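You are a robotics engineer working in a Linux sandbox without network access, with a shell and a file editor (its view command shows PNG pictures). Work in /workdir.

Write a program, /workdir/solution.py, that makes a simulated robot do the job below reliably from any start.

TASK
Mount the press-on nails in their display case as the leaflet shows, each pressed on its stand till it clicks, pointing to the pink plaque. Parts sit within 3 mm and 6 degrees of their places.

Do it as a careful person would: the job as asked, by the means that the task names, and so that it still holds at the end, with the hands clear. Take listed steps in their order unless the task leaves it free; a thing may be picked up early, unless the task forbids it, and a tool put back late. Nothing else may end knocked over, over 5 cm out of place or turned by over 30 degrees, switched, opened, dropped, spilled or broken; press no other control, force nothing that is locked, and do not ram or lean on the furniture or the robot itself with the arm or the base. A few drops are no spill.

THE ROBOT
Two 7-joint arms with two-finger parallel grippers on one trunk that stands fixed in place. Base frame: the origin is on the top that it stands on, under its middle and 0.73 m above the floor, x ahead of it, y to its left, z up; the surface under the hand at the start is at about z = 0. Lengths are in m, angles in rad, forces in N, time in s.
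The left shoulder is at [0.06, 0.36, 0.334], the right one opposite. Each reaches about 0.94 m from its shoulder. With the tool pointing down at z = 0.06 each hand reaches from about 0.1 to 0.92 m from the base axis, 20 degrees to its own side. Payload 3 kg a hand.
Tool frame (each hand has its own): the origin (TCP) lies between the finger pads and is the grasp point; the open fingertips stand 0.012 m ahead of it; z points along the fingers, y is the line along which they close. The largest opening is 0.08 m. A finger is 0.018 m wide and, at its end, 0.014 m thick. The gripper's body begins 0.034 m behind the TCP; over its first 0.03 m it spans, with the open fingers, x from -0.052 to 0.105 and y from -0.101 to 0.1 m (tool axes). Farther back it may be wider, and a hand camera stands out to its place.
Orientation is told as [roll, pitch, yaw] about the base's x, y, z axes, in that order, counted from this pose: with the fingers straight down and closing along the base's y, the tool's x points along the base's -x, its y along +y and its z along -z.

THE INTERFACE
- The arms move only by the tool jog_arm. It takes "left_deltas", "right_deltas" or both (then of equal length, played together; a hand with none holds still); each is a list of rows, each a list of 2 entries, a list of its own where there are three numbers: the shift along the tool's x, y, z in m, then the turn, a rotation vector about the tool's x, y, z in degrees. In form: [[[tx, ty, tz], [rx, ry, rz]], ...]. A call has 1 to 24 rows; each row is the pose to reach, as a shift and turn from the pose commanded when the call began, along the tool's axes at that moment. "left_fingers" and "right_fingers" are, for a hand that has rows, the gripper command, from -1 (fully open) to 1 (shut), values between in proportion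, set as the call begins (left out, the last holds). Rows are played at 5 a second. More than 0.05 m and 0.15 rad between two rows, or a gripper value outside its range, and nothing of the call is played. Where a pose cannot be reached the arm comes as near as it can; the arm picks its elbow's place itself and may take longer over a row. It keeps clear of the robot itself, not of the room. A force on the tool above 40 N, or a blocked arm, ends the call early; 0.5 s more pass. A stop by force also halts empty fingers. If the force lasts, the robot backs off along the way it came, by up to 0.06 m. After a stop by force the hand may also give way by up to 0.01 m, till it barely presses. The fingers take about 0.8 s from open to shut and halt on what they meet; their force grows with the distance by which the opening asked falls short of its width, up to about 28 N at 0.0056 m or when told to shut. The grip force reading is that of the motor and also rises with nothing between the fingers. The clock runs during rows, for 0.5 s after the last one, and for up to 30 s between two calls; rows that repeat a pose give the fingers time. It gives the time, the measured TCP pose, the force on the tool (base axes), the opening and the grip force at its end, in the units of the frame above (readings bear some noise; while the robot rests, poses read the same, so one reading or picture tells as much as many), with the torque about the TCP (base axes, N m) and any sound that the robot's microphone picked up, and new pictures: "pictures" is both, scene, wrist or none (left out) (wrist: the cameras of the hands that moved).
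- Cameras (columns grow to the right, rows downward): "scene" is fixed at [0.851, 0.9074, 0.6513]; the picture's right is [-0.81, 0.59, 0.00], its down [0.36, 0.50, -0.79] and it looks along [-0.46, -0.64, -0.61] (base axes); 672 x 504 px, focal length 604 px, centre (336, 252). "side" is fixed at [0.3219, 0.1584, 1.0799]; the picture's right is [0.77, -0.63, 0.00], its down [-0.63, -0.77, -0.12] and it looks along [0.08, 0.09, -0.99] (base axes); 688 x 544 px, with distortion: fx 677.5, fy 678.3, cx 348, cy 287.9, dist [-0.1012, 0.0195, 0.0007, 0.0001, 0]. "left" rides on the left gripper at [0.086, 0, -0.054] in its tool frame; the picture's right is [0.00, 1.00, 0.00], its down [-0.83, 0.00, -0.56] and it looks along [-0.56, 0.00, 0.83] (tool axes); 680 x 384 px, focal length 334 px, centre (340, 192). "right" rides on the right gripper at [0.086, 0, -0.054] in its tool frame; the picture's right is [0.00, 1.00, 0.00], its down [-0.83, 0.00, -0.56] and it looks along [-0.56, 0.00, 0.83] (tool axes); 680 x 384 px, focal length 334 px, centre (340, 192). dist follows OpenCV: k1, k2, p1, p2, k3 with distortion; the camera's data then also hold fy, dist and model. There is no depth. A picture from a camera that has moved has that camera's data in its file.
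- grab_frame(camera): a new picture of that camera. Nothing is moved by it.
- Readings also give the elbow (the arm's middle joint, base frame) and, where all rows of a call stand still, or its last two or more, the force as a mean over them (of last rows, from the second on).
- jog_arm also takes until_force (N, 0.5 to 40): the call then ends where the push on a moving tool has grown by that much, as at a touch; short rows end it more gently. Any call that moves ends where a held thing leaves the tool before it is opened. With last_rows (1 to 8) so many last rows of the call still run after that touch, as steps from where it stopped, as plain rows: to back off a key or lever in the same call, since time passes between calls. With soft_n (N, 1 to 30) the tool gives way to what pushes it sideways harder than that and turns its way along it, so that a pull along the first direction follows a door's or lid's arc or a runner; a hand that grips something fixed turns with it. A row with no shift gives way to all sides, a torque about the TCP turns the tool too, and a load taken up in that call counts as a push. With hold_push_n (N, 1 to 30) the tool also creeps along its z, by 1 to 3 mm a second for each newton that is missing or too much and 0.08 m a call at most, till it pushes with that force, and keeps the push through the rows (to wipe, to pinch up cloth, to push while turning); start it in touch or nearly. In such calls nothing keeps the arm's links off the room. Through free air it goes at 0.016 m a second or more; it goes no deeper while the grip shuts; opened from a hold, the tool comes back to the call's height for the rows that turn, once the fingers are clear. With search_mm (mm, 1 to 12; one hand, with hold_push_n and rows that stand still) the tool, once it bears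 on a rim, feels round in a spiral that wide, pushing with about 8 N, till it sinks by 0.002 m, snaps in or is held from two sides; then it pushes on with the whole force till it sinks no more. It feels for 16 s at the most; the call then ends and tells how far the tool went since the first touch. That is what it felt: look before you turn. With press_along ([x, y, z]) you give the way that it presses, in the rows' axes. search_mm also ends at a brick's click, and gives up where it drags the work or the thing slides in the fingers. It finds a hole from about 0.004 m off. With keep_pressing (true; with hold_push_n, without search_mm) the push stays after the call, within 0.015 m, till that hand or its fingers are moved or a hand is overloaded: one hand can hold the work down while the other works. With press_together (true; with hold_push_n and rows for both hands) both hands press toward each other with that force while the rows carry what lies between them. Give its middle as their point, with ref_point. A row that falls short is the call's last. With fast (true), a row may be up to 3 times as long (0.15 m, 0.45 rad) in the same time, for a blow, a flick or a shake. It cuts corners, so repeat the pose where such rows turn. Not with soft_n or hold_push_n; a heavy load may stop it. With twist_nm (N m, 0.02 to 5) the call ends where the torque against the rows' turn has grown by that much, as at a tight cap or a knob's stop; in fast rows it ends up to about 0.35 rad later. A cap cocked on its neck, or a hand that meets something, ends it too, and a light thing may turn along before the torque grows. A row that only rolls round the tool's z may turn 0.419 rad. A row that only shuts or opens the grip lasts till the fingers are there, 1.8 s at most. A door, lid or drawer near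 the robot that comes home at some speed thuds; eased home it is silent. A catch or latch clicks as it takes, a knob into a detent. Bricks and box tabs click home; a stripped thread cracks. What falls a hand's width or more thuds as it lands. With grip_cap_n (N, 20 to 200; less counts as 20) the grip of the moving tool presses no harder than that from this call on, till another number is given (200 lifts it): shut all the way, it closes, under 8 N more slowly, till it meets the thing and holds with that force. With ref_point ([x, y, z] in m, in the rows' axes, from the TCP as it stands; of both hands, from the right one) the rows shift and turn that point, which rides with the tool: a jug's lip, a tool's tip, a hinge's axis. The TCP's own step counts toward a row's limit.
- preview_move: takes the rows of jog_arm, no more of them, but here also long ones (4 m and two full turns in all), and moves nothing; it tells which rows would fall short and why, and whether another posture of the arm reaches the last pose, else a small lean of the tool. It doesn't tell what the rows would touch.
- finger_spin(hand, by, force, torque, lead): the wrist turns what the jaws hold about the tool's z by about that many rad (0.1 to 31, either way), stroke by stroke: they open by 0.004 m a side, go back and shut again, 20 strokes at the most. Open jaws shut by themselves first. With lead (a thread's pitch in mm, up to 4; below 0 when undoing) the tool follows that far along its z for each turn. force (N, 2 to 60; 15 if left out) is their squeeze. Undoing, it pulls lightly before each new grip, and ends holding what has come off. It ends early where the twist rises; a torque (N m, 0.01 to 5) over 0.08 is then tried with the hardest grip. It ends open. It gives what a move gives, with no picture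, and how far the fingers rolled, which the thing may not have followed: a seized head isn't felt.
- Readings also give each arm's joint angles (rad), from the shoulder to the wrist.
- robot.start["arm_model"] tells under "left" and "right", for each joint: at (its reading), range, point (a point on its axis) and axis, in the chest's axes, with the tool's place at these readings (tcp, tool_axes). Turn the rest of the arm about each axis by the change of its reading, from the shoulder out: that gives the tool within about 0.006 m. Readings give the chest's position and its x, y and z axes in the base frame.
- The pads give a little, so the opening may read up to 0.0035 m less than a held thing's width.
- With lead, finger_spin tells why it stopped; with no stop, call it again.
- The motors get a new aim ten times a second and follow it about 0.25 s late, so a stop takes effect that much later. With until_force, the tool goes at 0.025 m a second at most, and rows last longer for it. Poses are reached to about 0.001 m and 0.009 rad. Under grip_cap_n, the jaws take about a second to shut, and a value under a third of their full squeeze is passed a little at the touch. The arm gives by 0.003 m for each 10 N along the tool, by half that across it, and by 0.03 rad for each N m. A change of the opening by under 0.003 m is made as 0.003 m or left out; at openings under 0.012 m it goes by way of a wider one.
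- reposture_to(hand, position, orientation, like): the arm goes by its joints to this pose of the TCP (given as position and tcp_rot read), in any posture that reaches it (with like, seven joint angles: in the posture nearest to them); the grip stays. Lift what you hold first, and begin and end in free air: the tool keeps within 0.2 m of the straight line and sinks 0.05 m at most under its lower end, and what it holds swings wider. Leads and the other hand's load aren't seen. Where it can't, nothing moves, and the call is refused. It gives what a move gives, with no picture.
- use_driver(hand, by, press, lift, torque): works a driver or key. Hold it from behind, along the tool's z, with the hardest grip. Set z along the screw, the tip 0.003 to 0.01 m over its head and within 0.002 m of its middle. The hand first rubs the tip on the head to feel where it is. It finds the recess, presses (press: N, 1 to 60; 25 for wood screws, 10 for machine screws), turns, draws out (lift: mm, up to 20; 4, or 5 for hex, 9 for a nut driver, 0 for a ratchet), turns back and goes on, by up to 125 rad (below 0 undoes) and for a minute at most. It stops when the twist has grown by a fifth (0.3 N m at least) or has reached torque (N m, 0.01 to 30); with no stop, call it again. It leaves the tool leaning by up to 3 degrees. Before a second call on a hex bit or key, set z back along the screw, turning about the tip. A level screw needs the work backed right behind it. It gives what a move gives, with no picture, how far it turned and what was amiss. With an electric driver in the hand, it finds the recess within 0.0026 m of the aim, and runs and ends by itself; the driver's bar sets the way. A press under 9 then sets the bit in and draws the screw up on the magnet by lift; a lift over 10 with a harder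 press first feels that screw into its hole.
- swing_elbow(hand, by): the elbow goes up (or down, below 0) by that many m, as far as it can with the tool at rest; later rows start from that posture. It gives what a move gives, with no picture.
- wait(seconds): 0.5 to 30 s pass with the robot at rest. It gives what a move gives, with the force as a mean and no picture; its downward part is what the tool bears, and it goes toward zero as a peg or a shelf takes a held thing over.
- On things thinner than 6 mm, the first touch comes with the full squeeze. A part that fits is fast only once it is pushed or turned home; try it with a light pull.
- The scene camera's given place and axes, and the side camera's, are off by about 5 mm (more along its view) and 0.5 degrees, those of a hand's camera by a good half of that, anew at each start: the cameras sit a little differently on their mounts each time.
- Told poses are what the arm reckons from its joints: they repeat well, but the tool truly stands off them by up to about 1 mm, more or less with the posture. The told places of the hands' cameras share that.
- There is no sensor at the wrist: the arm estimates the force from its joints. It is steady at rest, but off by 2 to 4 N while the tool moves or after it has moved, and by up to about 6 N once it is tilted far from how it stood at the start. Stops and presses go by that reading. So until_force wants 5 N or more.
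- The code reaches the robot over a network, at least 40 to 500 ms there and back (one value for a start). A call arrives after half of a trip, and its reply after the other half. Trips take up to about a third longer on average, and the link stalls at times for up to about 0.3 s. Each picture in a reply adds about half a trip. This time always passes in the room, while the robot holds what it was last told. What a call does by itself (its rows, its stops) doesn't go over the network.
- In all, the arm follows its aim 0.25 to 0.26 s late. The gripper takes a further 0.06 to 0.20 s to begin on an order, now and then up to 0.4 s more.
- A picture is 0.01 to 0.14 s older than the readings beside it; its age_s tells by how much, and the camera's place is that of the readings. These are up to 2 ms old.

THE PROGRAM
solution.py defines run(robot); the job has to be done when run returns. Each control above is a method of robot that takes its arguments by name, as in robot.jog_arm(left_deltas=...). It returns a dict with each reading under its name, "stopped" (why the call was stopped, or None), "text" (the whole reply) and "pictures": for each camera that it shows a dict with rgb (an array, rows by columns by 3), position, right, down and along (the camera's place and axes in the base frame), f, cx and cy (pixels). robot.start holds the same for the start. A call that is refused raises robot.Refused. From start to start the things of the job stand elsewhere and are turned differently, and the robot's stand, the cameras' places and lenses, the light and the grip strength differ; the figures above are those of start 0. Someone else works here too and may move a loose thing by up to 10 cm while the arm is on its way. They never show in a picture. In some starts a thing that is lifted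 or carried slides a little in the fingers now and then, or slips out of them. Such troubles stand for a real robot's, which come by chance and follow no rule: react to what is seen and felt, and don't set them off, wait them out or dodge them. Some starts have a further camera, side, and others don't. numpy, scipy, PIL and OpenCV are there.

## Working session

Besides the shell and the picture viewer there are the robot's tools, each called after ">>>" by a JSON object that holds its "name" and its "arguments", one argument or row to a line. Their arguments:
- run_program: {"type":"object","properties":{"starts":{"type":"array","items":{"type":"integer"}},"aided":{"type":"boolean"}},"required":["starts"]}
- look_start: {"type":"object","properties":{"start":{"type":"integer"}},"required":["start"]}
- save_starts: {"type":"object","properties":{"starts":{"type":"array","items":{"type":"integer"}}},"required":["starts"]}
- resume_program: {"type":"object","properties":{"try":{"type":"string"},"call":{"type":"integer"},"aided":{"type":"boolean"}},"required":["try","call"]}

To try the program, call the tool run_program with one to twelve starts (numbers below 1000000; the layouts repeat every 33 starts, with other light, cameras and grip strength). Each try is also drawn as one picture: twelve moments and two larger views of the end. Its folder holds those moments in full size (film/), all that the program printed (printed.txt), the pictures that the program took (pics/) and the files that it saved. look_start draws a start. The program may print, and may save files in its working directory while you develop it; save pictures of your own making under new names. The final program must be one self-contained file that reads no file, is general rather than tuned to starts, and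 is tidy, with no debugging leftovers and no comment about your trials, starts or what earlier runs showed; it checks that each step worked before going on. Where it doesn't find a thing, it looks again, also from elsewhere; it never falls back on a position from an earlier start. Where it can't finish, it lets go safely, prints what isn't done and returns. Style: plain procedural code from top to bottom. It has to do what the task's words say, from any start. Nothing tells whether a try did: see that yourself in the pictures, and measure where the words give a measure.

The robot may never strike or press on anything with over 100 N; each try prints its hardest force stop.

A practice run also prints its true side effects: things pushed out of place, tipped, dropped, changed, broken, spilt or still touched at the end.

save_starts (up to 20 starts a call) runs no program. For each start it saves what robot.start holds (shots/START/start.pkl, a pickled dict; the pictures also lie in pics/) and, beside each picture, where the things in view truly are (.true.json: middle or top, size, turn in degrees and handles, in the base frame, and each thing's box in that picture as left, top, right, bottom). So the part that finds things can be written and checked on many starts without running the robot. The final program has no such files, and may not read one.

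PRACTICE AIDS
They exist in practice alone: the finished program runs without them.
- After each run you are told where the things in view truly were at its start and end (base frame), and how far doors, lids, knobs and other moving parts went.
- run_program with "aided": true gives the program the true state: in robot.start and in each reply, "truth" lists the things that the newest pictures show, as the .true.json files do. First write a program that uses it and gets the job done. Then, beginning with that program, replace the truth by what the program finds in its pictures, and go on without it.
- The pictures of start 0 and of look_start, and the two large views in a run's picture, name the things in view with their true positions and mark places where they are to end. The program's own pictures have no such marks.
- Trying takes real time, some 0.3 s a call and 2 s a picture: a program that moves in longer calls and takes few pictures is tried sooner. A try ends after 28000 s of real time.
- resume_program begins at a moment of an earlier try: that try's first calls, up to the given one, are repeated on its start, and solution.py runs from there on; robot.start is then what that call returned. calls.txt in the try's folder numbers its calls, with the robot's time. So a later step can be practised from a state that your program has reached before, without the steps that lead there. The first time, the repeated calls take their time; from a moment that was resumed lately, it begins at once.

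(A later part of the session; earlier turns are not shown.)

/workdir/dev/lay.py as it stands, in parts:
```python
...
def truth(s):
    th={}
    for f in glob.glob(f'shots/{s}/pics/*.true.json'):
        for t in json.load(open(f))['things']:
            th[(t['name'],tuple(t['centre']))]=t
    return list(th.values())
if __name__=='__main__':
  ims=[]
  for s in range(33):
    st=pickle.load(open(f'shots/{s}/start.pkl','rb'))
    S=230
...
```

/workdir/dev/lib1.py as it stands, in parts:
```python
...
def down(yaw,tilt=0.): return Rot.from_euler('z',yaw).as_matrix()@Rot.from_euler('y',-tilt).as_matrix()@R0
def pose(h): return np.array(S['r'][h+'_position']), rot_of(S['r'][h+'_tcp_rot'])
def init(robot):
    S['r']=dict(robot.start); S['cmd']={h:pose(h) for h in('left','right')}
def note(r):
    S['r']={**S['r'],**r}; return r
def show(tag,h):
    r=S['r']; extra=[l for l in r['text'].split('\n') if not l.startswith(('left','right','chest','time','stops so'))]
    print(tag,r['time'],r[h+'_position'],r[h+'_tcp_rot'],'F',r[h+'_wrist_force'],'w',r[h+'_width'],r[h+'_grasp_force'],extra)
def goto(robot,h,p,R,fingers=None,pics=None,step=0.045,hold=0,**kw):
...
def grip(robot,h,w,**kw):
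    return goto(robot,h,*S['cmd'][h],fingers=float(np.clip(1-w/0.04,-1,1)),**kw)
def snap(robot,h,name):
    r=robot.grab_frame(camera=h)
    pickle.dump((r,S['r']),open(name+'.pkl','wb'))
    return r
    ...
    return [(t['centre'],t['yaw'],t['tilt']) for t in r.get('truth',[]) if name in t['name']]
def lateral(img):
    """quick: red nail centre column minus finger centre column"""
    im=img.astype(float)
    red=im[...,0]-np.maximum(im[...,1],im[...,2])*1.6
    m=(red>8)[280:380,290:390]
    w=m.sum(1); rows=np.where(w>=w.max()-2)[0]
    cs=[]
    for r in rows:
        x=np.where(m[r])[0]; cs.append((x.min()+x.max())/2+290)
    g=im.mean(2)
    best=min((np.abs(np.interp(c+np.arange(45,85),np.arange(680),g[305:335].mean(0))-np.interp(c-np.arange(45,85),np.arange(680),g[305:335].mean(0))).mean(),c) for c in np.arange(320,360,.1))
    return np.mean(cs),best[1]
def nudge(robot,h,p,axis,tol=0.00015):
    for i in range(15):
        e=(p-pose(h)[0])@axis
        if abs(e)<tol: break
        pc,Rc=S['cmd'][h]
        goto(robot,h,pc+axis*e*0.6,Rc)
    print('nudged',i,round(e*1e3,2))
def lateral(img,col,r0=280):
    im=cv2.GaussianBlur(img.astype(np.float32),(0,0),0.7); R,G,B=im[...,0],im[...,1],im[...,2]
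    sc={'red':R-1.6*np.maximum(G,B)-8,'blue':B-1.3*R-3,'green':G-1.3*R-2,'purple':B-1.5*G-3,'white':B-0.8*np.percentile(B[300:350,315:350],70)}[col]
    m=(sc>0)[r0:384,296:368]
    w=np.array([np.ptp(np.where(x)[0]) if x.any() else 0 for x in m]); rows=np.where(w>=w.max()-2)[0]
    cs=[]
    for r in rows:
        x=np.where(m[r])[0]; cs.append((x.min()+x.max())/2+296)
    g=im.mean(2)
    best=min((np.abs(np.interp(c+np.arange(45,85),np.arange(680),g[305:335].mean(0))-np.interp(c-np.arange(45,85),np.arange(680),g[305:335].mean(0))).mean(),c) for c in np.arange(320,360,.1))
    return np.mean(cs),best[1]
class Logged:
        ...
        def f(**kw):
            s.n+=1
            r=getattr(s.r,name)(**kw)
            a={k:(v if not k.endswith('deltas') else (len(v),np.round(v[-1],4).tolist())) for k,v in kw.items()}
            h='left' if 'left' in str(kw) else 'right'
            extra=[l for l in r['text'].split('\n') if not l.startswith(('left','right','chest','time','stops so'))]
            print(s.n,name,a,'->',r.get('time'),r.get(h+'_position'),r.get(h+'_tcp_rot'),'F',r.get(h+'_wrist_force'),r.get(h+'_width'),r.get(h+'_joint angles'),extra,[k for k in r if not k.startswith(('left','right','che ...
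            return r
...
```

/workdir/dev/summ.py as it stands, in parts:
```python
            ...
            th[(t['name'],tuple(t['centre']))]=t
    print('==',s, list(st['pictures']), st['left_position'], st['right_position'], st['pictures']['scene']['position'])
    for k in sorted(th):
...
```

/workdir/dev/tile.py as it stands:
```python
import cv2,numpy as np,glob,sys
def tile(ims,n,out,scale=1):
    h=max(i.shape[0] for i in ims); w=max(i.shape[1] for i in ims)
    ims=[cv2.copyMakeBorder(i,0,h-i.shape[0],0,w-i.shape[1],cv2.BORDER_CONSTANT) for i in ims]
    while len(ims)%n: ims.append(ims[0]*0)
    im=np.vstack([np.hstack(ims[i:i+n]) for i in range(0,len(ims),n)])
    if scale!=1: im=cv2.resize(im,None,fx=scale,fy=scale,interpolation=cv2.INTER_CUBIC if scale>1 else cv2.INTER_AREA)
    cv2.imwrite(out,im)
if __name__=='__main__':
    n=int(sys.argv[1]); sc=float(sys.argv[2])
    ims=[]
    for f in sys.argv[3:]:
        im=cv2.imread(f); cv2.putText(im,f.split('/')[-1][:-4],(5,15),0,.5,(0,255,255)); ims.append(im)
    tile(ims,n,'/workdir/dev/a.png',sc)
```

```bash
cd /workdir; grep -v -E "\[\] \[\]$" runs/015_start10/log.txt | grep -v taken | cut -c1-420 | head -30; echo; sed -n 64,73p runs/015_start10/log.txt | cut -c1-300
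```

```text
22 jog_arm {'left_deltas': (1, [[0.0, -0.0, 0.0015], [0.0, 0.0, 0.0]])} -> 115.4 [0.3954, 0.2738, 0.0584] [0.0, 0.002, -0.918] F [-2.2, -1.4, 11.9] 0.0154 [-1.529, -0.44, 2.056, 2.759, 1.182, 0.419, -1.497] ['heard: snap'] ['heard']
45 jog_arm {'left_deltas': (1, [[0.0, -0.0, 0.0015], [0.0, 0.0, 0.0]])} -> 140.3 [0.3657, 0.2501, 0.058] [0.0, 0.0, -0.916] F [-1.7, -0.5, 6.8] 0.013 [-0.499, 0.169, 0.651, 2.889, -0.717, 0.157, -0.061] ['heard: snap'] ['heard']

64 jog_arm {'left_deltas': (1, [[0.0, -0.0001, 0.0], [0.0, 0.0, 0.0]])} -> 159.4 [0.2358, 0.0229, 0.0314] [0.003, 0.005, -0.529] F [-0.2, -0.2, 0.1] 0.0246 [-0.92, -0.552, 2.262, 2.621, 1.243, 0.443, -0.319] [] []
65 jog_arm {'left_deltas': (1, [[0.0, -0.0001, 0.0], [0.0, 0.0, 0.0]])} -> 160.2 [0.2358, 0.0229, 0.0314] [0.003, 0.005, -0.529] F [-0.2, -0.2, 0.1] 0.0246 [-0.92, -0.552, 2.262, 2.621, 1.243, 0.443, -0.319] [] []
66 jog_arm {'left_deltas': (1, [[0.0, -0.0001, 0.0], [0.0, 0.0, 0.0]])} -> 160.9 [0.2358, 0.0229, 0.0314] [0.003, 0.005, -0.529] F [-0.2, -0.3, 0.1] 0.0246 [-0.92, -0.552, 2.262, 2.621, 1.243, 0.443, -0.319] [] []
67 jog_arm {'left_deltas': (1, [[0.0, -0.0001, 0.0], [0.0, 0.0, 0.0]])} -> 161.7 [0.2347, 0.0227, 0.0314] [0.003, 0.005, -0.529] F [0.4, 0.2, -0.4] 0.0246 [-0.916, -0.552, 2.262, 2.621, 1.243, 0.443, -0.316] [] []
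68 jog_arm {'left_deltas': (1, [[0.0, 0.0003, -0.0], [0.0, 0.0, 0.0]])} -> 162.5 [0.2347, 0.0227, 0.0314] [0.003, 0.005, -0.529] F [0.5, 0.2, -0.3] 0.0246 [-0.916, -0.552, 2.262, 2.621, 1.243, 0.443, -0.316] [] []
69 jog_arm {'left_deltas': (1, [[0.0, 0.0003, -0.0], [0.0, 0.0, 0.0]])} -> 163.3 [0.2358, 0.0229, 0.0313] [0.003, 0.005, -0.529] F [-1.0, 0.1, -0.7] 0.0246 [-0.92, -0.553, 2.262, 2.621, 1.243, 0.443, -0.319] [] []
70 jog_arm {'left_deltas': (1, [[0.0, -0.0001, 0.0], [0.0, 0.0, 0.0]])} -> 164.1 [0.2358, 0.0229, 0.0313] [0.003, 0.005, -0.529] F [-1.0, 0.0, -0.7] 0.0246 [-0.92, -0.553, 2.262, 2.621, 1.243, 0.443, -0.319] [] []
71 jog_arm {'left_deltas': (1, [[0.0, 0.0, 0.0], [0.0, 0.0, 0.0]]), 'left_fingers': 1.0, 'pictures': 'wrist', 'grip_cap_n': 200} -> 165.2 [0.2358, 0.0229, 0.0313] [0.003, 0.005, -0.529] F [-0.9, 0.0, -0.7] 0.0134 [-0.92, -0.553, 2.262, 2.621, 1.243, 0.443, -0.319] [] []
72 jog_arm {'left_deltas': (4, [[-0.0, 0.0, -0.012], [0.0, 0.0, 0.0]])} -> 166.7 [0.235, 0.0229, 0.0431] [0.003, 0.005, -0.529] F [1.7, -0.4, -1.9] 0.0134 [-0.873, -0.518, 2.206, 2.642, 1.183, 0.449, -0.274] [] []
73 jog_arm {'left_deltas': (2, [[-0.0, 0.0017, -0.068], [0.0, 0.0, 0.0]]), 'pictures': 'wrist'} -> 167.8 [0.2366, 0.0245, 0.1111] [0.003, 0.005, -0.529] F [0.4, -1.4, -0.2] 0.0134 [-0.424, -0.374, 1.677, 2.733, 0.819, 0.522, -0.017] [] []
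```

```bash
cd /workdir; sed -n 74,81p runs/015_start10/log.txt | cut -c1-300; sed -n 91,96p runs/015_start10/log.txt | cut -c1-300; python3 dev/tile.py 3 1 $(ls runs/015_start10/pics/*_left.png | tail -n 12 | sed -n '3p;5p;6p;10p;11p;12p')
```

```text
74 jog_arm {'left_deltas': (14, [[0.0153, 0.2256, -0.009], [0.0, -0.0, 110.0]])} -> 171.2 [0.3362, 0.2268, 0.1208] [-0.002, -0.003, -2.447] F [-1.1, -1.6, -2.7] 0.0051 [-0.075, -0.262, 0.656, 3.0, 0.438, 0.387, -2.292] [] []
75 jog_arm {'left_deltas': (12, [[-0.0, 0.0, 0.0], [-0.0, -0.0, 92.3]])} -> 174.2 [0.3362, 0.2268, 0.1199] [-0.004, -0.003, 2.229] F [-0.6, -0.9, -0.6] 0.0051 [0.379, -0.222, 0.087, 3.018, 0.044, 0.347, -3.632] [] []
76 jog_arm {'left_deltas': (2, [[-0.0, -0.0, 0.053], [0.0, -0.0, -0.0]])} -> 175.2 [0.3366, 0.2264, 0.0694] [-0.004, 0.0, 2.23] F [0.2, -1.1, 6.3] 0.0051 [0.347, 0.028, 0.091, 2.993, -0.045, 0.12, -3.569] [] []
77 jog_arm {'left_deltas': (1, [[-0.0011, 0.0005, 0.0024], [-0.2292, 0.0001, 0.0696]])} -> 176.0 [0.3361, 0.2268, 0.0693] [0.003, 0.0, 2.22] F [-2.2, -0.9, 10.8] 0.0051 [0.339, 0.028, 0.108, 2.995, 0.002, 0.12, -3.618] [] []
78 grab_frame {'camera': 'left'} -> None None None F None None None ['taken'] ['taken']
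79 jog_arm {'left_deltas': (2, [[-0.0, -0.0, 0.005], [0.0, 0.0, 0.0]])} -> 177.1 [0.3359, 0.2264, 0.0693] [0.002, 0.004, 2.218] F [-5.7, -1.8, 27.7] 0.0051 [0.33, 0.028, 0.117, 2.997, 0.0, 0.115, -3.616] [] []
80 jog_arm {'left_deltas': (1, [[0.0, 0.0, 0.0], [0.0, 0.0, 0.0]]), 'left_fingers': 0.45000000000000007} -> 178.7 [0.3357, 0.2264, 0.0691] [0.002, 0.004, 2.218] F [-0.4, -0.1, -2.0] 0.022 [0.33, 0.028, 0.117, 2.997, 0.0, 0.115, -3.616] [] []
81 jog_arm {'left_deltas': (2, [[0.0011, -0.0003, -0.0604], [0.2292, -0.0001, -0.0696]]), 'pictures': 'wrist'} -> 179.7 [0.3364, 0.2273, 0.1201] [-0.001, -0.003, 2.227] F [0.5, -1.5, -2.4] 0.022 [0.356, -0.223, 0.115, 3.016, 0.063, 0.351, -3.646] [] []
91 jog_arm {'left_deltas': (14, [[0.1191, 0.2531, -0.009], [0.0, -0.0, 110.0]])} -> 196.0 [0.3065, 0.2041, 0.1205] [-0.003, 0.001, -2.445] F [0.2, -1.6, -0.6] 0.0125 [-0.038, -0.335, 0.803, 3.032, 0.613, 0.419, -2.281] [] []
92 jog_arm {'left_deltas': (12, [[0.0, -0.0, -0.0], [-0.0, -0.0, 92.3]])} -> 198.8 [0.3077, 0.2026, 0.1204] [-0.005, -0.007, 2.435] F [0.2, -2.4, -1.5] 0.0125 [0.012, -0.314, 0.731, 3.032, 0.534, 0.407, -3.63] [] []
93 jog_arm {'left_deltas': (2, [[-0.0, -0.0, 0.053], [0.0, -0.0, 0.0]])} -> 200.3 [0.307, 0.2035, 0.0665] [0.002, -0.007, 2.426] F [0.0, -1.9, -0.7] 0.0125 [-0.328, 0.024, 0.841, 3.028, -0.166, 0.106, -3.182] [] []
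94 jog_arm {'left_deltas': (2, [[-0.0012, 0.0011, -0.0005], [0.1538, 0.3885, 11.2999]])} -> 201.4 [0.3061, 0.2028, 0.0671] [0.002, 0.002, 2.234] F [0.9, -1.0, -1.6] 0.0125 [-0.489, 0.03, 0.979, 3.032, -0.237, 0.094, -3.321] [] []
95 grab_frame {'camera': 'left'} -> None None None F None None None ['taken'] ['taken']
96 jog_arm {'left_deltas': (2, [[-0.0, 0.0, 0.005], [0.0, 0.0, 0.0]])} -> 202.5 [0.3059, 0.2033, 0.0663] [0.0, 0.0, 2.234] F [0.2, -1.8, -2.3] 0.0125 [-0.52, 0.04, 0.977, 3.026, -0.353, 0.098, -3.241] [] []
```

View /workdir/dev/a.png

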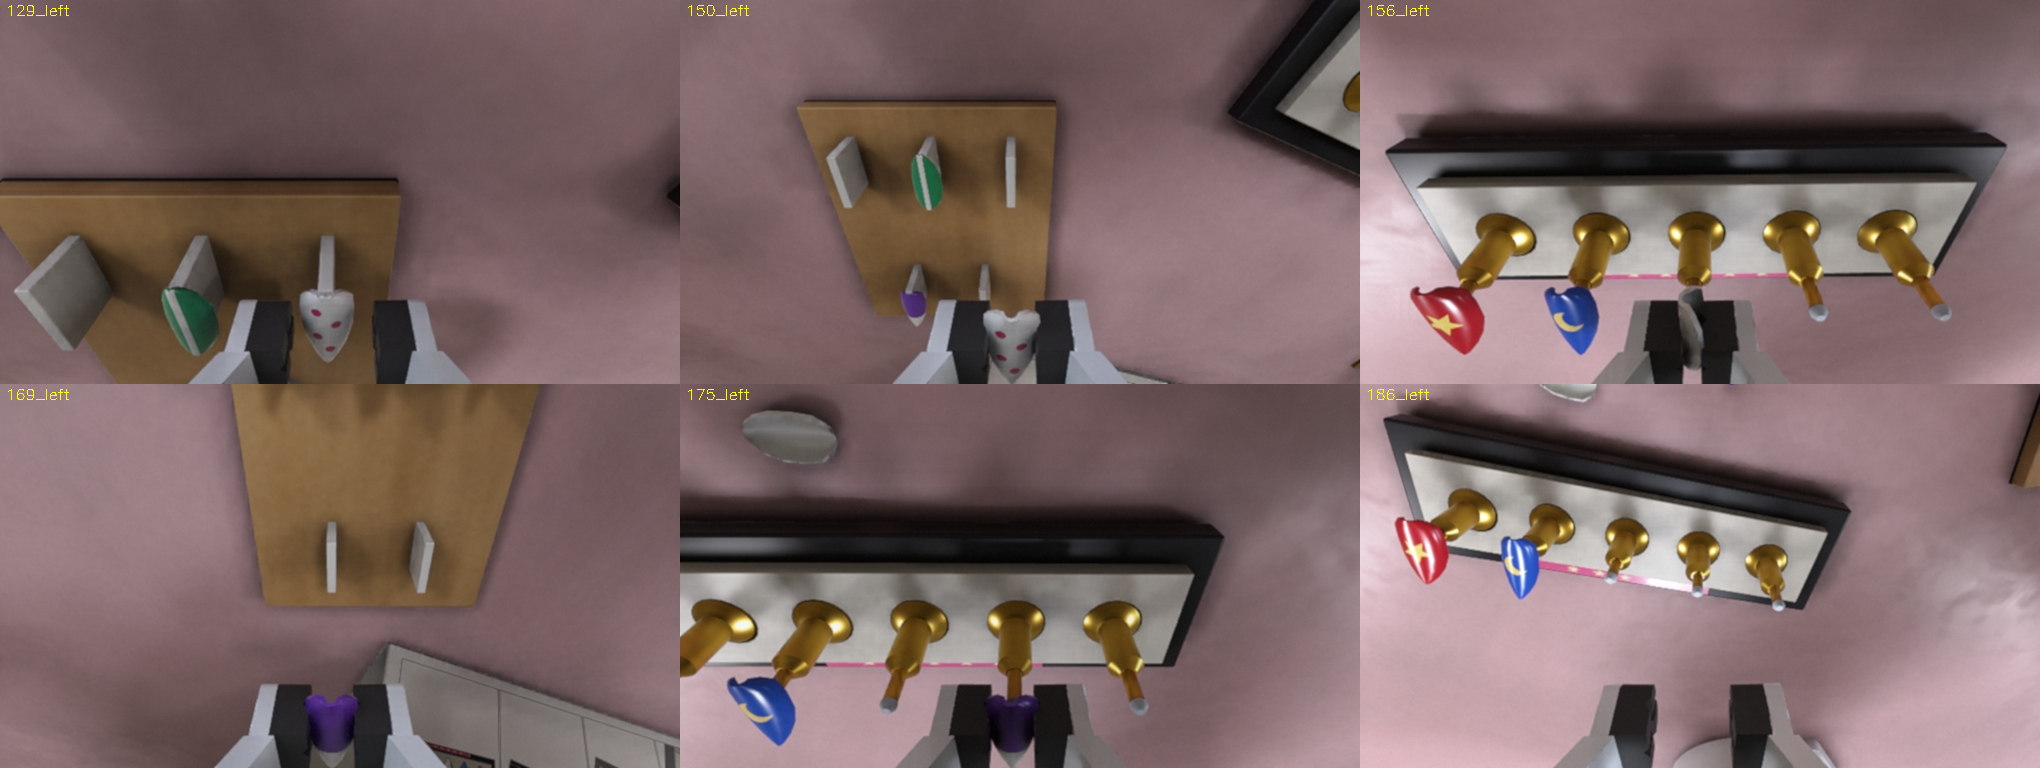

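```bash
cd /workdir
cat > dev/ortho.py <<'E'
import pickle, numpy as np, cv2
from lay import truth
def project(p,P):
    d=P-p['position']; z=d@p['along']; x=d@p['right']/z; y=d@p['down']/z
    ok=z>0.05
    if 'dist' in p:
        k1,k2,p1,p2,k3=p['dist']; r2=x*x+y*y; ok&=r2<1.0; s=1+k1*r2+k2*r2*r2+k3*r2**3
        x,y=x*s+2*p1*x*y+p2*(r2+2*x*x),y*s+p1*(r2+2*y*y)+2*p2*x*y
    u=p['cx']+p['f']*x; v=p['cy']+p.get('fy',p['f'])*y
    return np.where(ok,u,-9),np.where(ok,v,-9)
if __name__=='__main__':
  ims=[]
  for s in range(33):
    st=pickle.load(open(f'shots/{s}/start.pkl','rb'))
    sg=np.sign(st['left_position'][1]+st['right_position'][1])
    res=0.005
    X,Y=np.meshgrid(np.arange(-0.3,1.2,res),np.arange(0.9,-0.7,-res))
    P=np.stack([X,Y*sg,0*X],-1)
    cnt=np.zeros(X.shape); seen=np.zeros(X.shape)
    for c,p in st['pictures'].items():
        u,v=project(p,P)
        o=cv2.remap(p['rgb'],u.astype('f'),v.astype('f'),cv2.INTER_LINEAR).astype(float)+1e-3
        lr=np.log(o[...,0]/o[...,1]); lb=np.log(o[...,2]/o[...,1])
        pink=(lr>0.12)&(lb>-0.06)&(lr+lb>0.17)&(o.sum(2)>90)
        cnt+=pink; seen+=o.sum(2)>1
    im=np.zeros(X.shape+(3,),np.uint8); im[seen>0]=80; im[cnt>0]=(200,170,255)
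    Q=lambda x,y:(int((x+0.3)/res),int((0.9-y)/res))
    n=np.array([1,-1])/2**.5; t=np.array([1,1])/2**.5
    for d in (0.5,0.6): cv2.line(im,Q(*(n*d-t)),Q(*(n*d+t*2)),(0,255,0))
    for y in(.36,-.36): cv2.circle(im,Q(.06,y),int(.09/res),(255,0,0),1)
    for th in truth(s):
        if th['name']=='leaflet':
            c=th['centre'];sz=th['size'];a=np.radians(th['yaw']); R=np.array([[np.cos(a),-np.sin(a)],[np.sin(a),np.cos(a)]])
            cv2.polylines(im,[np.array([Q(*((np.array(c[:2])+R@np.array([i*sz[0]/2,j*sz[1]/2]))*[1,sg])) for i,j in((1,1),(1,-1),(-1,-1),(-1,1))])],True,(0,255,255))
    cv2.putText(im,str(s),(5,20),0,.7,(0,255,255)); ims.append(im)
  from tile import tile
  tile(ims,7,'dev/a.png',0.9)
E
python3 dev/ortho.py
```

```text
(no output)
```

View /workdir/dev/a.png

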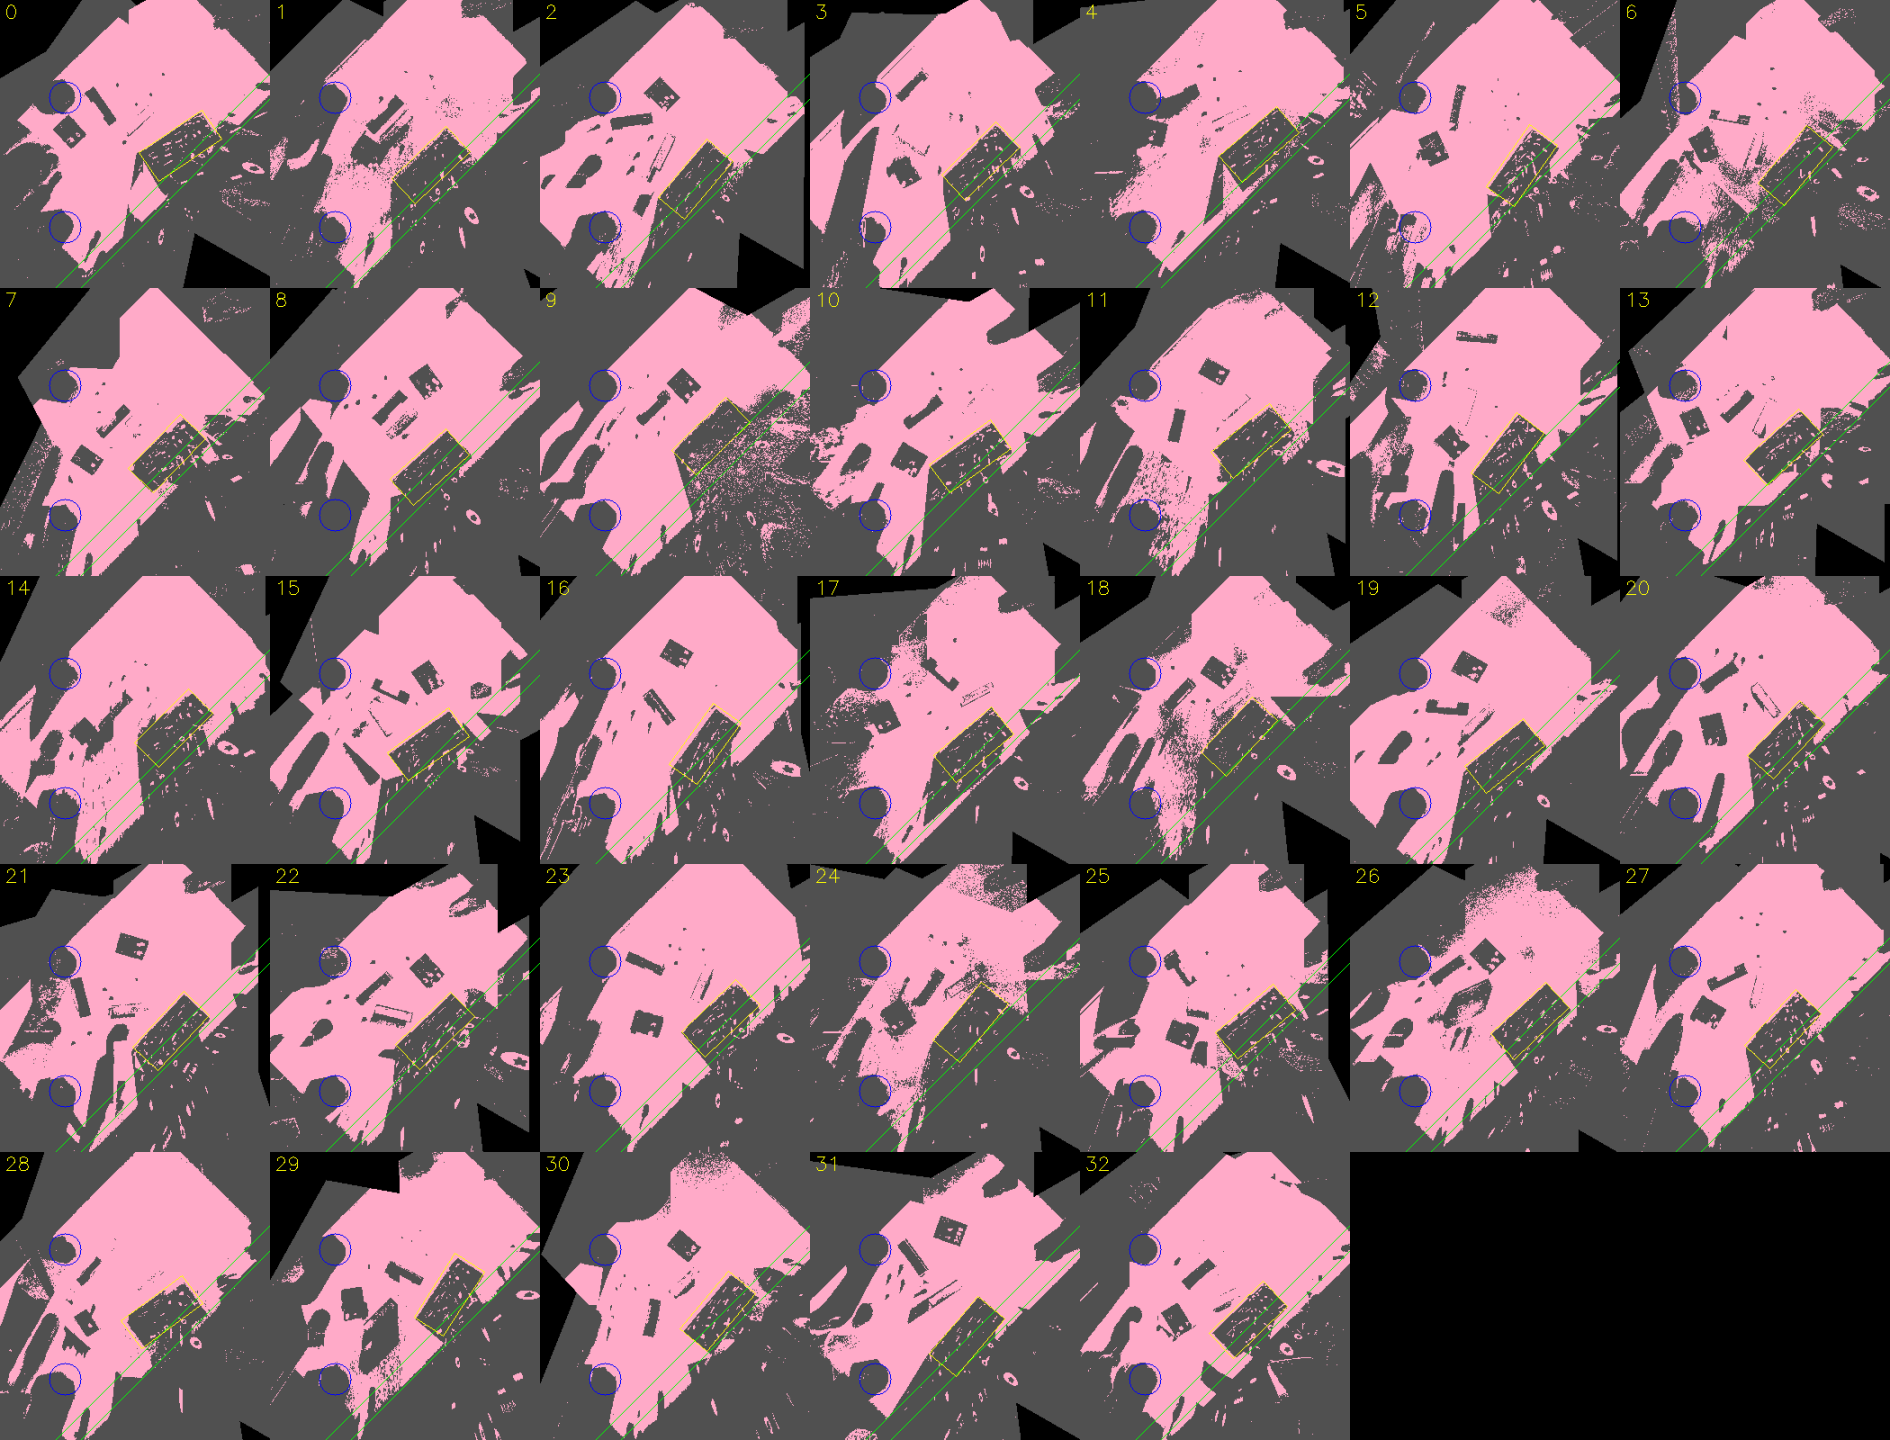

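```bash
cd /workdir
cat > dev/kin.py <<'E'
import numpy as np, math
from scipy.spatial.transform import Rotation as Rot
SIGN={'left':1,'right':-1}
LO=np.array([-2.86234,-1.72788,-2.86234,0.10472,-2.86234,-0.57596,-3.64774]); HI=np.array([2.86234,1.72788,2.86234,3.03687,2.86234,3.12414,2.07694])
def turn(axis,a):
    c,s=np.cos(a),np.sin(a); M=np.zeros(np.shape(a)+(3,3)); i,j=(axis+1)%3,(axis+2)%3
    M[...,axis,axis]=1; M[...,i,i]=c; M[...,j,j]=c; M[...,j,i]=s; M[...,i,j]=-s
    return M
def frames(hand,q):
    """origins and axes of links 1..7; the last is the tool's"""
    q=np.asarray(q,float); m=-SIGN[hand]
    R1=turn(2,m*q[...,0]); R2=R1@turn(1,q[...,1]); R3=R2@turn(2,m*q[...,2]); R4=R3@turn(1,q[...,3])
    R5=R4@turn(2,m*q[...,4]); R6=R5@turn(1,q[...,5]); R7=R6@turn(2,m*q[...,6])
    S=np.array([0.06,0.36*SIGN[hand],0.334])+0*R1[...,0]
    E=S+R3@np.array([0.0825,0,0.316]); W=E+R4@np.array([-0.0825,0,0.384])
    T=W+R6@np.array([-0.088,0,0.2072])
    return [(S,R1),(S,R2),(E,R3),(E,R4),(W,R5),(W,R6),(T,R7)]
if __name__=='__main__':
    import pickle
    for s in (0,2,9):
        st=pickle.load(open(f'/workdir/shots/{s}/start.pkl','rb'))
        for h in SIGN:
            m=st['arm_model'][h]; f=frames(h,m['at'])
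            print(np.round(f[6][0]-st[h+'_position'],4),np.round(f[2][0]-st[h+'_elbow'],4),np.round(f[6][1].T-m['tool_axes'],3).max())
E
python3 dev/kin.py
cat dev/lib1.py > solution.py; cat >> solution.py <<'E'
def run(robot):
    init(robot)
    def pv(h,p,R):
        p0,Rc=pose(h)
        r=robot.preview_move(**{h+'_deltas':[[(Rc.T@(np.array(p)-p0)).tolist(),np.degrees(Rot.from_matrix(Rc.T@R).as_rotvec()).tolist()]]})
        print('PV',p,{k:v for k,v in r.items() if k not in('truth',)})
    pv('left',[0.3,0.3,0.05],down(0))
    pv('left',[0.2,0.3,0.05],down(0))
    pv('left',[0.1,0.05,0.05],down(0))
    pv('right',[0.03,0.17,0.05],down(0))
    def rp(h,p,rpy,like=None):
        try:
            r=note(robot.reposture_to(hand=h,position=p,orientation=rpy,**({'like':like} if like else {}))); show('RP',h); print(r[h+'_joint angles'])
        except robot.Refused as e: print('refused',p,e)
    rp('right',[0.35,-0.15,0.5],[0,0,0.6])
    rp('left',[0.6,-0.03,0.1],[0,0,0])
    rp('left',[0.3,0.0,0.2],[0,0,0],[-0.9,-0.55,2.2,2.6,1.2,0.44,-0.3])
    rp('left',[0.3,0.0,0.2],[0,0,0],[0.9,0,0,2.6,0,0.44,0.9])
    rp('left',[0.3,0.0,0.2],[0,0,0],[1.9,0.5,-1,2.6,-1,0.44,0.9])
    rp('left',[0.3,0.02,0.2],[0,0,0])
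E
```

```text
[ 0.     -0.0002 -0.0002] [ 0.0004 -0.0003  0.0001] -0.0
[-0.      0.     -0.0002] [ 0.0003 -0.0006  0.0005] 0.0
[ 0.0001 -0.     -0.0003] [ 0.0001 -0.0001 -0.0003] 0.0
[-0.      0.     -0.0001] [0.0003 0.0002 0.0003] -0.0
[-0.0001 -0.0001 -0.0002] [-0.0002 -0.0003  0.0002] -0.0
[-0.      0.0001 -0.0002] [-0.0001  0.0005 -0.0005] 0.0
```

>>> {"name": "run_program", "arguments": {
  "starts": [10]
}}

```text
start 10: the program ran to its end; ended at 11 s after 10 calls; force stops 1, the hardest at 66 N; side effects: none; picture: runs/016_start10/film.png
truly, at the start (base frame, m): nail display base middle [0.335, 0.227, 0.011], turned -142.0 degrees; nail stand middle [0.38, 0.43, 0.023], turned -101.0 degrees; nail stand middle [0.422, 0.347, 0.023], turned 30.0 degrees; nail stand middle [0.538, 0.453, 0.023], turned 38.0 degrees; nail stand middle [0.589, 0.326, 0.023], turned -153.0 degrees; nail stand middle [0.484, 0.084, 0.023], turned -94.0 degrees; clear cover middle [0.63, 0.277, 0.034], turned -132.0 degrees; red nail tip middle [0.301, -0.035, 0.03], turned -120.0 degrees; blue nail tip middle [0.192, -0.043, 0.03], turned -120.0 degrees; white nail tip middle [0.236, 0.024, 0.03], turned 60.0 degrees; purple nail tip middle [0.282, -0.075, 0.03], turned 60.0 degrees; green nail tip middle [0.212, -0.009, 0.031], turned -120.0 degrees; leaflet middle [0.591, -0.036, 0.133], turned -144.0 degrees
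truly, at the end (base frame, m): nail display base middle [0.335, 0.227, 0.011], turned -142.0 degrees; nail stand middle [0.38, 0.43, 0.023], turned -101.0 degrees; nail stand middle [0.422, 0.347, 0.023], turned 30.0 degrees; nail stand middle [0.538, 0.453, 0.023], turned 38.0 degrees; nail stand middle [0.589, 0.326, 0.023], turned -153.0 degrees; nail stand middle [0.484, 0.084, 0.023], turned -94.0 degrees; clear cover middle [0.63, 0.277, 0.034], turned -132.0 degrees; red nail tip middle [0.301, -0.035, 0.03], turned -120.0 degrees; blue nail tip middle [0.192, -0.043, 0.03], turned -120.0 degrees; white nail tip middle [0.236, 0.024, 0.03], turned 60.0 degrees; purple nail tip middle [0.282, -0.075, 0.03], turned 60.0 degrees; green nail tip middle [0.212, -0.009, 0.031], turned -120.0 degrees; nail drying block middle [0.257, -0.035, 0.016], turned -120.0 degrees; leaflet middle [0.624, -0.086, 0.133], turned -149.0 degrees
PV [0.3, 0.3, 0.05] {'stopped': None, 'text': 'every row is in reach', 'every row is in reach': '', 'pictures': {}}
PV [0.2, 0.3, 0.05] {'stopped': None, 'text': "left hand would fall short: row 1 (row 1: the arm would meet the robot's body; short by 0.197 m and 0.0 rad; no clear posture reaches the last pose from here)", 'left hand would fall short': "row 1 (row 1: the arm would meet the robot's body; short by 0.197 m and 0.0 rad; no clear posture reaches the last pose from here)", 'pictures': {}}
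PV [0.1, 0.05, 0.05] {'stopped': None, 'text': "left hand would fall short: row 1 (row 1: the arm would meet the robot's body; short by 0.365 m and 0.0 rad; another posture of the arm reaches the last pose)", 'left hand would fall short': "row 1 (row 1: the arm would meet the robot's body; short by 0.365 m and 0.0 rad; another posture of the arm reaches the last pose)", 'pictures': {}}
PV [0.03, 0.17, 0.05] {'stopped': None, 'text': "right hand would fall short: row 1 (row 1: the arm would meet the robot's body; short by 0.083 m and 0.0 rad; no clear posture reaches the last pose from here; it does with the tool turned by [0.367, 0.367, 0.0] rad about the base axes)", 'right hand would fall short': "row 1 (row 1: the arm would meet the robot's body; short by 0.083 m and 0.0 rad; no clear posture reaches the last pose from here; it does with the tool turned by [0.367, 0.367, 0.0] rad about the base axes)", 'pictures': {}}
RP 3.1 [0.3497, -0.1501, 0.5002] [0.004, -0.002, 0.602] F [0.8, 3.0, 0.1] w 0.0801 0.0 []
[0.534, -0.625, 0.065, 2.231, 0.04, 1.532, -0.017]
RP 5.7 [0.6086, 0.0339, 0.1402] [-0.016, 0.025, 0.007] F [1.7, -1.9, -0.8] w 0.0801 0.1 ['stopped (left hand): the force on the tool passed its limit at 66 N (the readings are from after the stop); the commanded pose is now the measured one']
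[0.614, 0.517, -0.089, 1.862, 0.099, 0.78, 0.471]
refused [0.3, 0.0, 0.2] it found no way there; nothing moved
RP 7.9 [0.2999, 0.0001, 0.1998] [0.002, 0.002, 0.003] F [1.0, -1.6, 0.9] w 0.0801 0.0 []
[0.894, -0.124, 0.091, 2.599, 0.019, 0.67, 0.97]
RP 10.2 [0.2997, -0.0001, 0.2002] [-0.003, -0.002, -0.003] F [1.9, -0.5, 0.0] w 0.0801 0.1 []
[1.864, -0.199, -0.904, 2.599, -0.25, 0.679, 1.161]
RP 11.2 [0.3002, 0.0203, 0.1998] [-0.005, -0.002, -0.003] F [0.6, -0.1, 0.4] w 0.0801 0.2 []
[1.737, -0.246, -0.813, 2.649, -0.284, 0.677, 1.157]
```

```bash
cd /workdir
cat > dev/pole.py <<'E'
import pickle, numpy as np, cv2
from ortho import project
from tile import tile
ims=[]
for s,c in ((5,'scene'),(2,'scene'),(4,'scene'),(14,'side'),(16,'side'),(23,'side')):
    st=pickle.load(open(f'shots/{s}/start.pkl','rb')); p=st['pictures'][c]
    im=cv2.resize(p['rgb'][:,:,::-1],None,fx=1,fy=1).copy()
    for z in np.arange(0,1.21,0.1):
        u,v=project(p,np.array([0,0,z])); cv2.circle(im,(int(u),int(v)),2,(0,255,255),-1)
    cv2.putText(im,f"{s} {np.round(p['position'],2)}",(5,20),0,.6,(0,255,255)); ims.append(im)
tile(ims,3,'dev/a.png')
E
python3 dev/pole.py
```

```text
(no output)
```

View /workdir/dev/a.png

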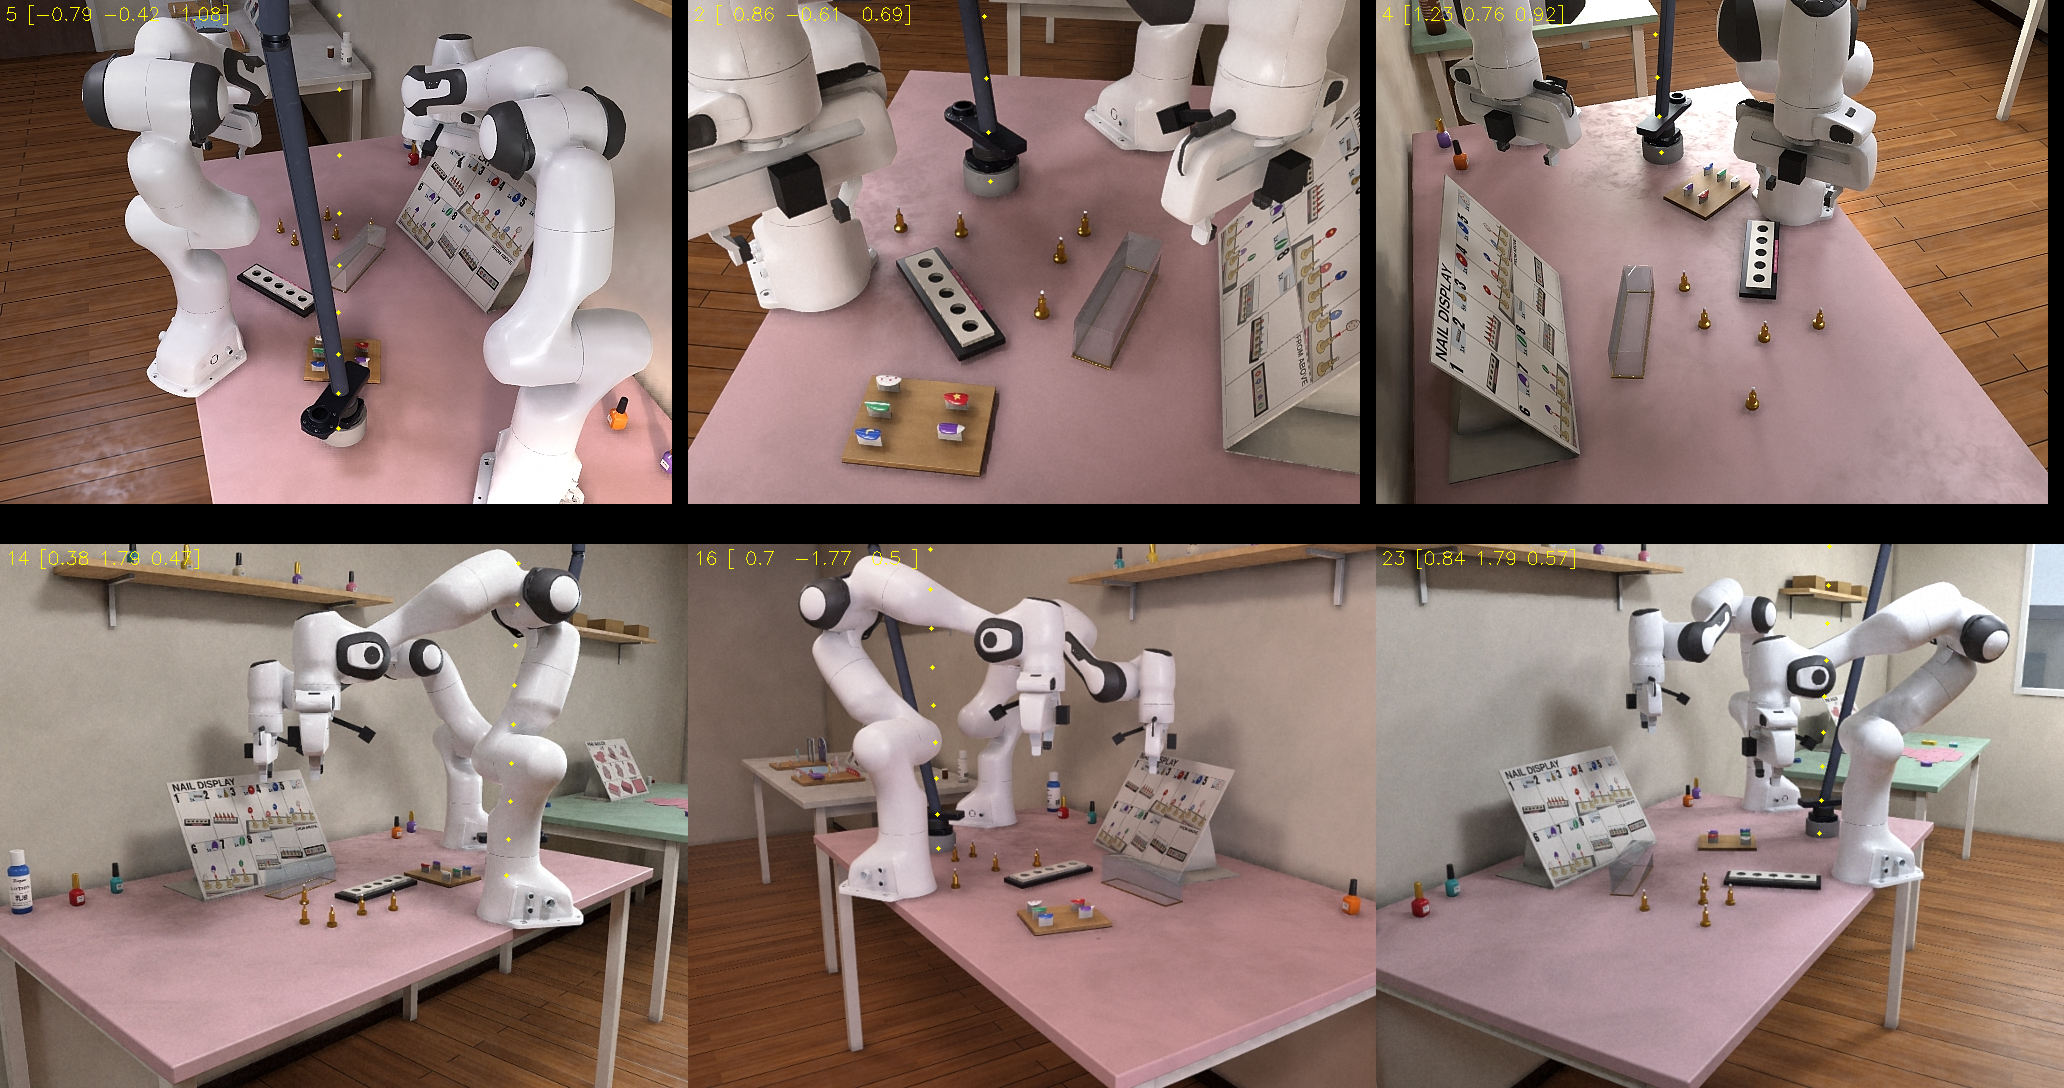

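```bash
cd /workdir
cat dev/lib1.py > solution.py; cat >> solution.py <<'E'
def run(robot):
    robot=Logged(robot); init(robot)
    h='right'
    T=robot.start['truth']
    def near(name,p):
        return min([t for t in S['r']['truth'] if name in t['name']],key=lambda t:np.linalg.norm(np.array(t['centre'])-p))
    def rel(name):
        p,R=pose(h); t=near(name,p)
        ex=[l[:60] for l in S['r']['text'].split('\n') if not l.startswith(('left','right','chest','time','stops so'))]
        return '%s t%d w%.1f%s'%(np.round(R.T@(np.array(t['centre'])-p)*1e3).astype(int).tolist(),t['tilt'],S['r'][h+'_width']*1e3,ex or '')
    def tour(name,n,R):
        out=[rel(name)]
        for d in ([0,0,0.01],[0,0,0.04],[0,0,0.1],[0,-0.1,0.1],[-0.1,-0.15,0.12],[0,0,0.1],[0,0,0.02]):
            goto(robot,h,n+d,R); o=rel(name); out.append(o)
        print(name,S['r']['time'],out[0],[ (i,o) for i,o in enumerate(out) if i and (abs(np.array(eval(o.split(' t')[0]))-eval(out[i-1].split(' t')[0])).max()>1 or o.split(' t')[1].split()[0]!=out[i-1].split(' t')[1].split()[0] or "'" in o)])
    for rep in range(4):
        s=np.array(near('stand',[0.46,-0.385,0.02])['centre']); s[2]=0.028
        if near('stand',s)['tilt']>5: break
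        R=down(0)
        goto(robot,h,s+[0,0,0.08],R,fingers=0.3); goto(robot,h,s,R); grip(robot,h,0,pics='wrist')
        tour('stand',s,R)
        goto(robot,h,s+[0,0,-0.003],R,until_force=6); grip(robot,h,0.028); goto(robot,h,s+[0,0,0.08],R,pics='wrist')
    for col in ('red','blue','white','purple','green'):
        t=[t for t in T if col in t['name']][0]
        n=np.array([*t['centre'][:2],0.031]); Rn=down(np.radians((t['yaw']+180)%180-90)); y=Rn[:,1]
        goto(robot,h,n+[0,0,0.09],Rn,fingers=1-0.025/0.04,pics='wrist')
        n[:2]=near(col,n)['centre'][:2]
        goto(robot,h,n+[0,0,0.02],Rn)
        goto(robot,h,n*[1,1,0]+[0,0,0.038],Rn)
        r=snap(robot,h,'o'+col); c1,c2=lateral(r['pictures'][h]['rgb'],col); off=(c1-c2)/333.5*0.1
        p=pose(h)[0]+y*off
        goto(robot,h,n+y*((p-n)@y),Rn)
        nudge(robot,h,p,y,0.0003)
        grip(robot,h,0,pics='wrist')
        tour(col,n,Rn)
        goto(robot,h,n+[0,0,0.1],Rn,pics='wrist'); goto(robot,h,[0.5,-0.5,0.1],Rn); goto(robot,h,[0.5,-0.5,0.013],Rn); grip(robot,h,0.025); goto(robot,h,[0.5,-0.5,0.12],Rn)
        print('  laid',near(col,[0,0,0])['tilt'])
E
sed -i 's/np.arange(320,360,.1))$/np.arange(315,365,.1))/; s/\[r0:384,296:368\]/[r0:384,c0:c0+72]/; s/(x.min()+x.max())\/2+296/(x.min()+x.max())\/2+c0/' solution.py
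python3 - <<'E'
s=open('/workdir/solution.py').read()
i=s.rindex('def lateral')
head,tail=s[:i],s[i:]
a=tail.index("    g=im.mean(2)"); b=tail.index("    return np.mean(cs)")
blk=tail[a:b]; tail=tail[:a]+tail[b:]
tail=tail.replace("    sc={",blk+"    c0=int(best[1])-36\n    sc={",1).replace("B[300:350,315:350]","B[300:350,c0+19:c0+54]")
open('/workdir/solution.py','w').write(head+tail)
E
```

```text
(no output)
```

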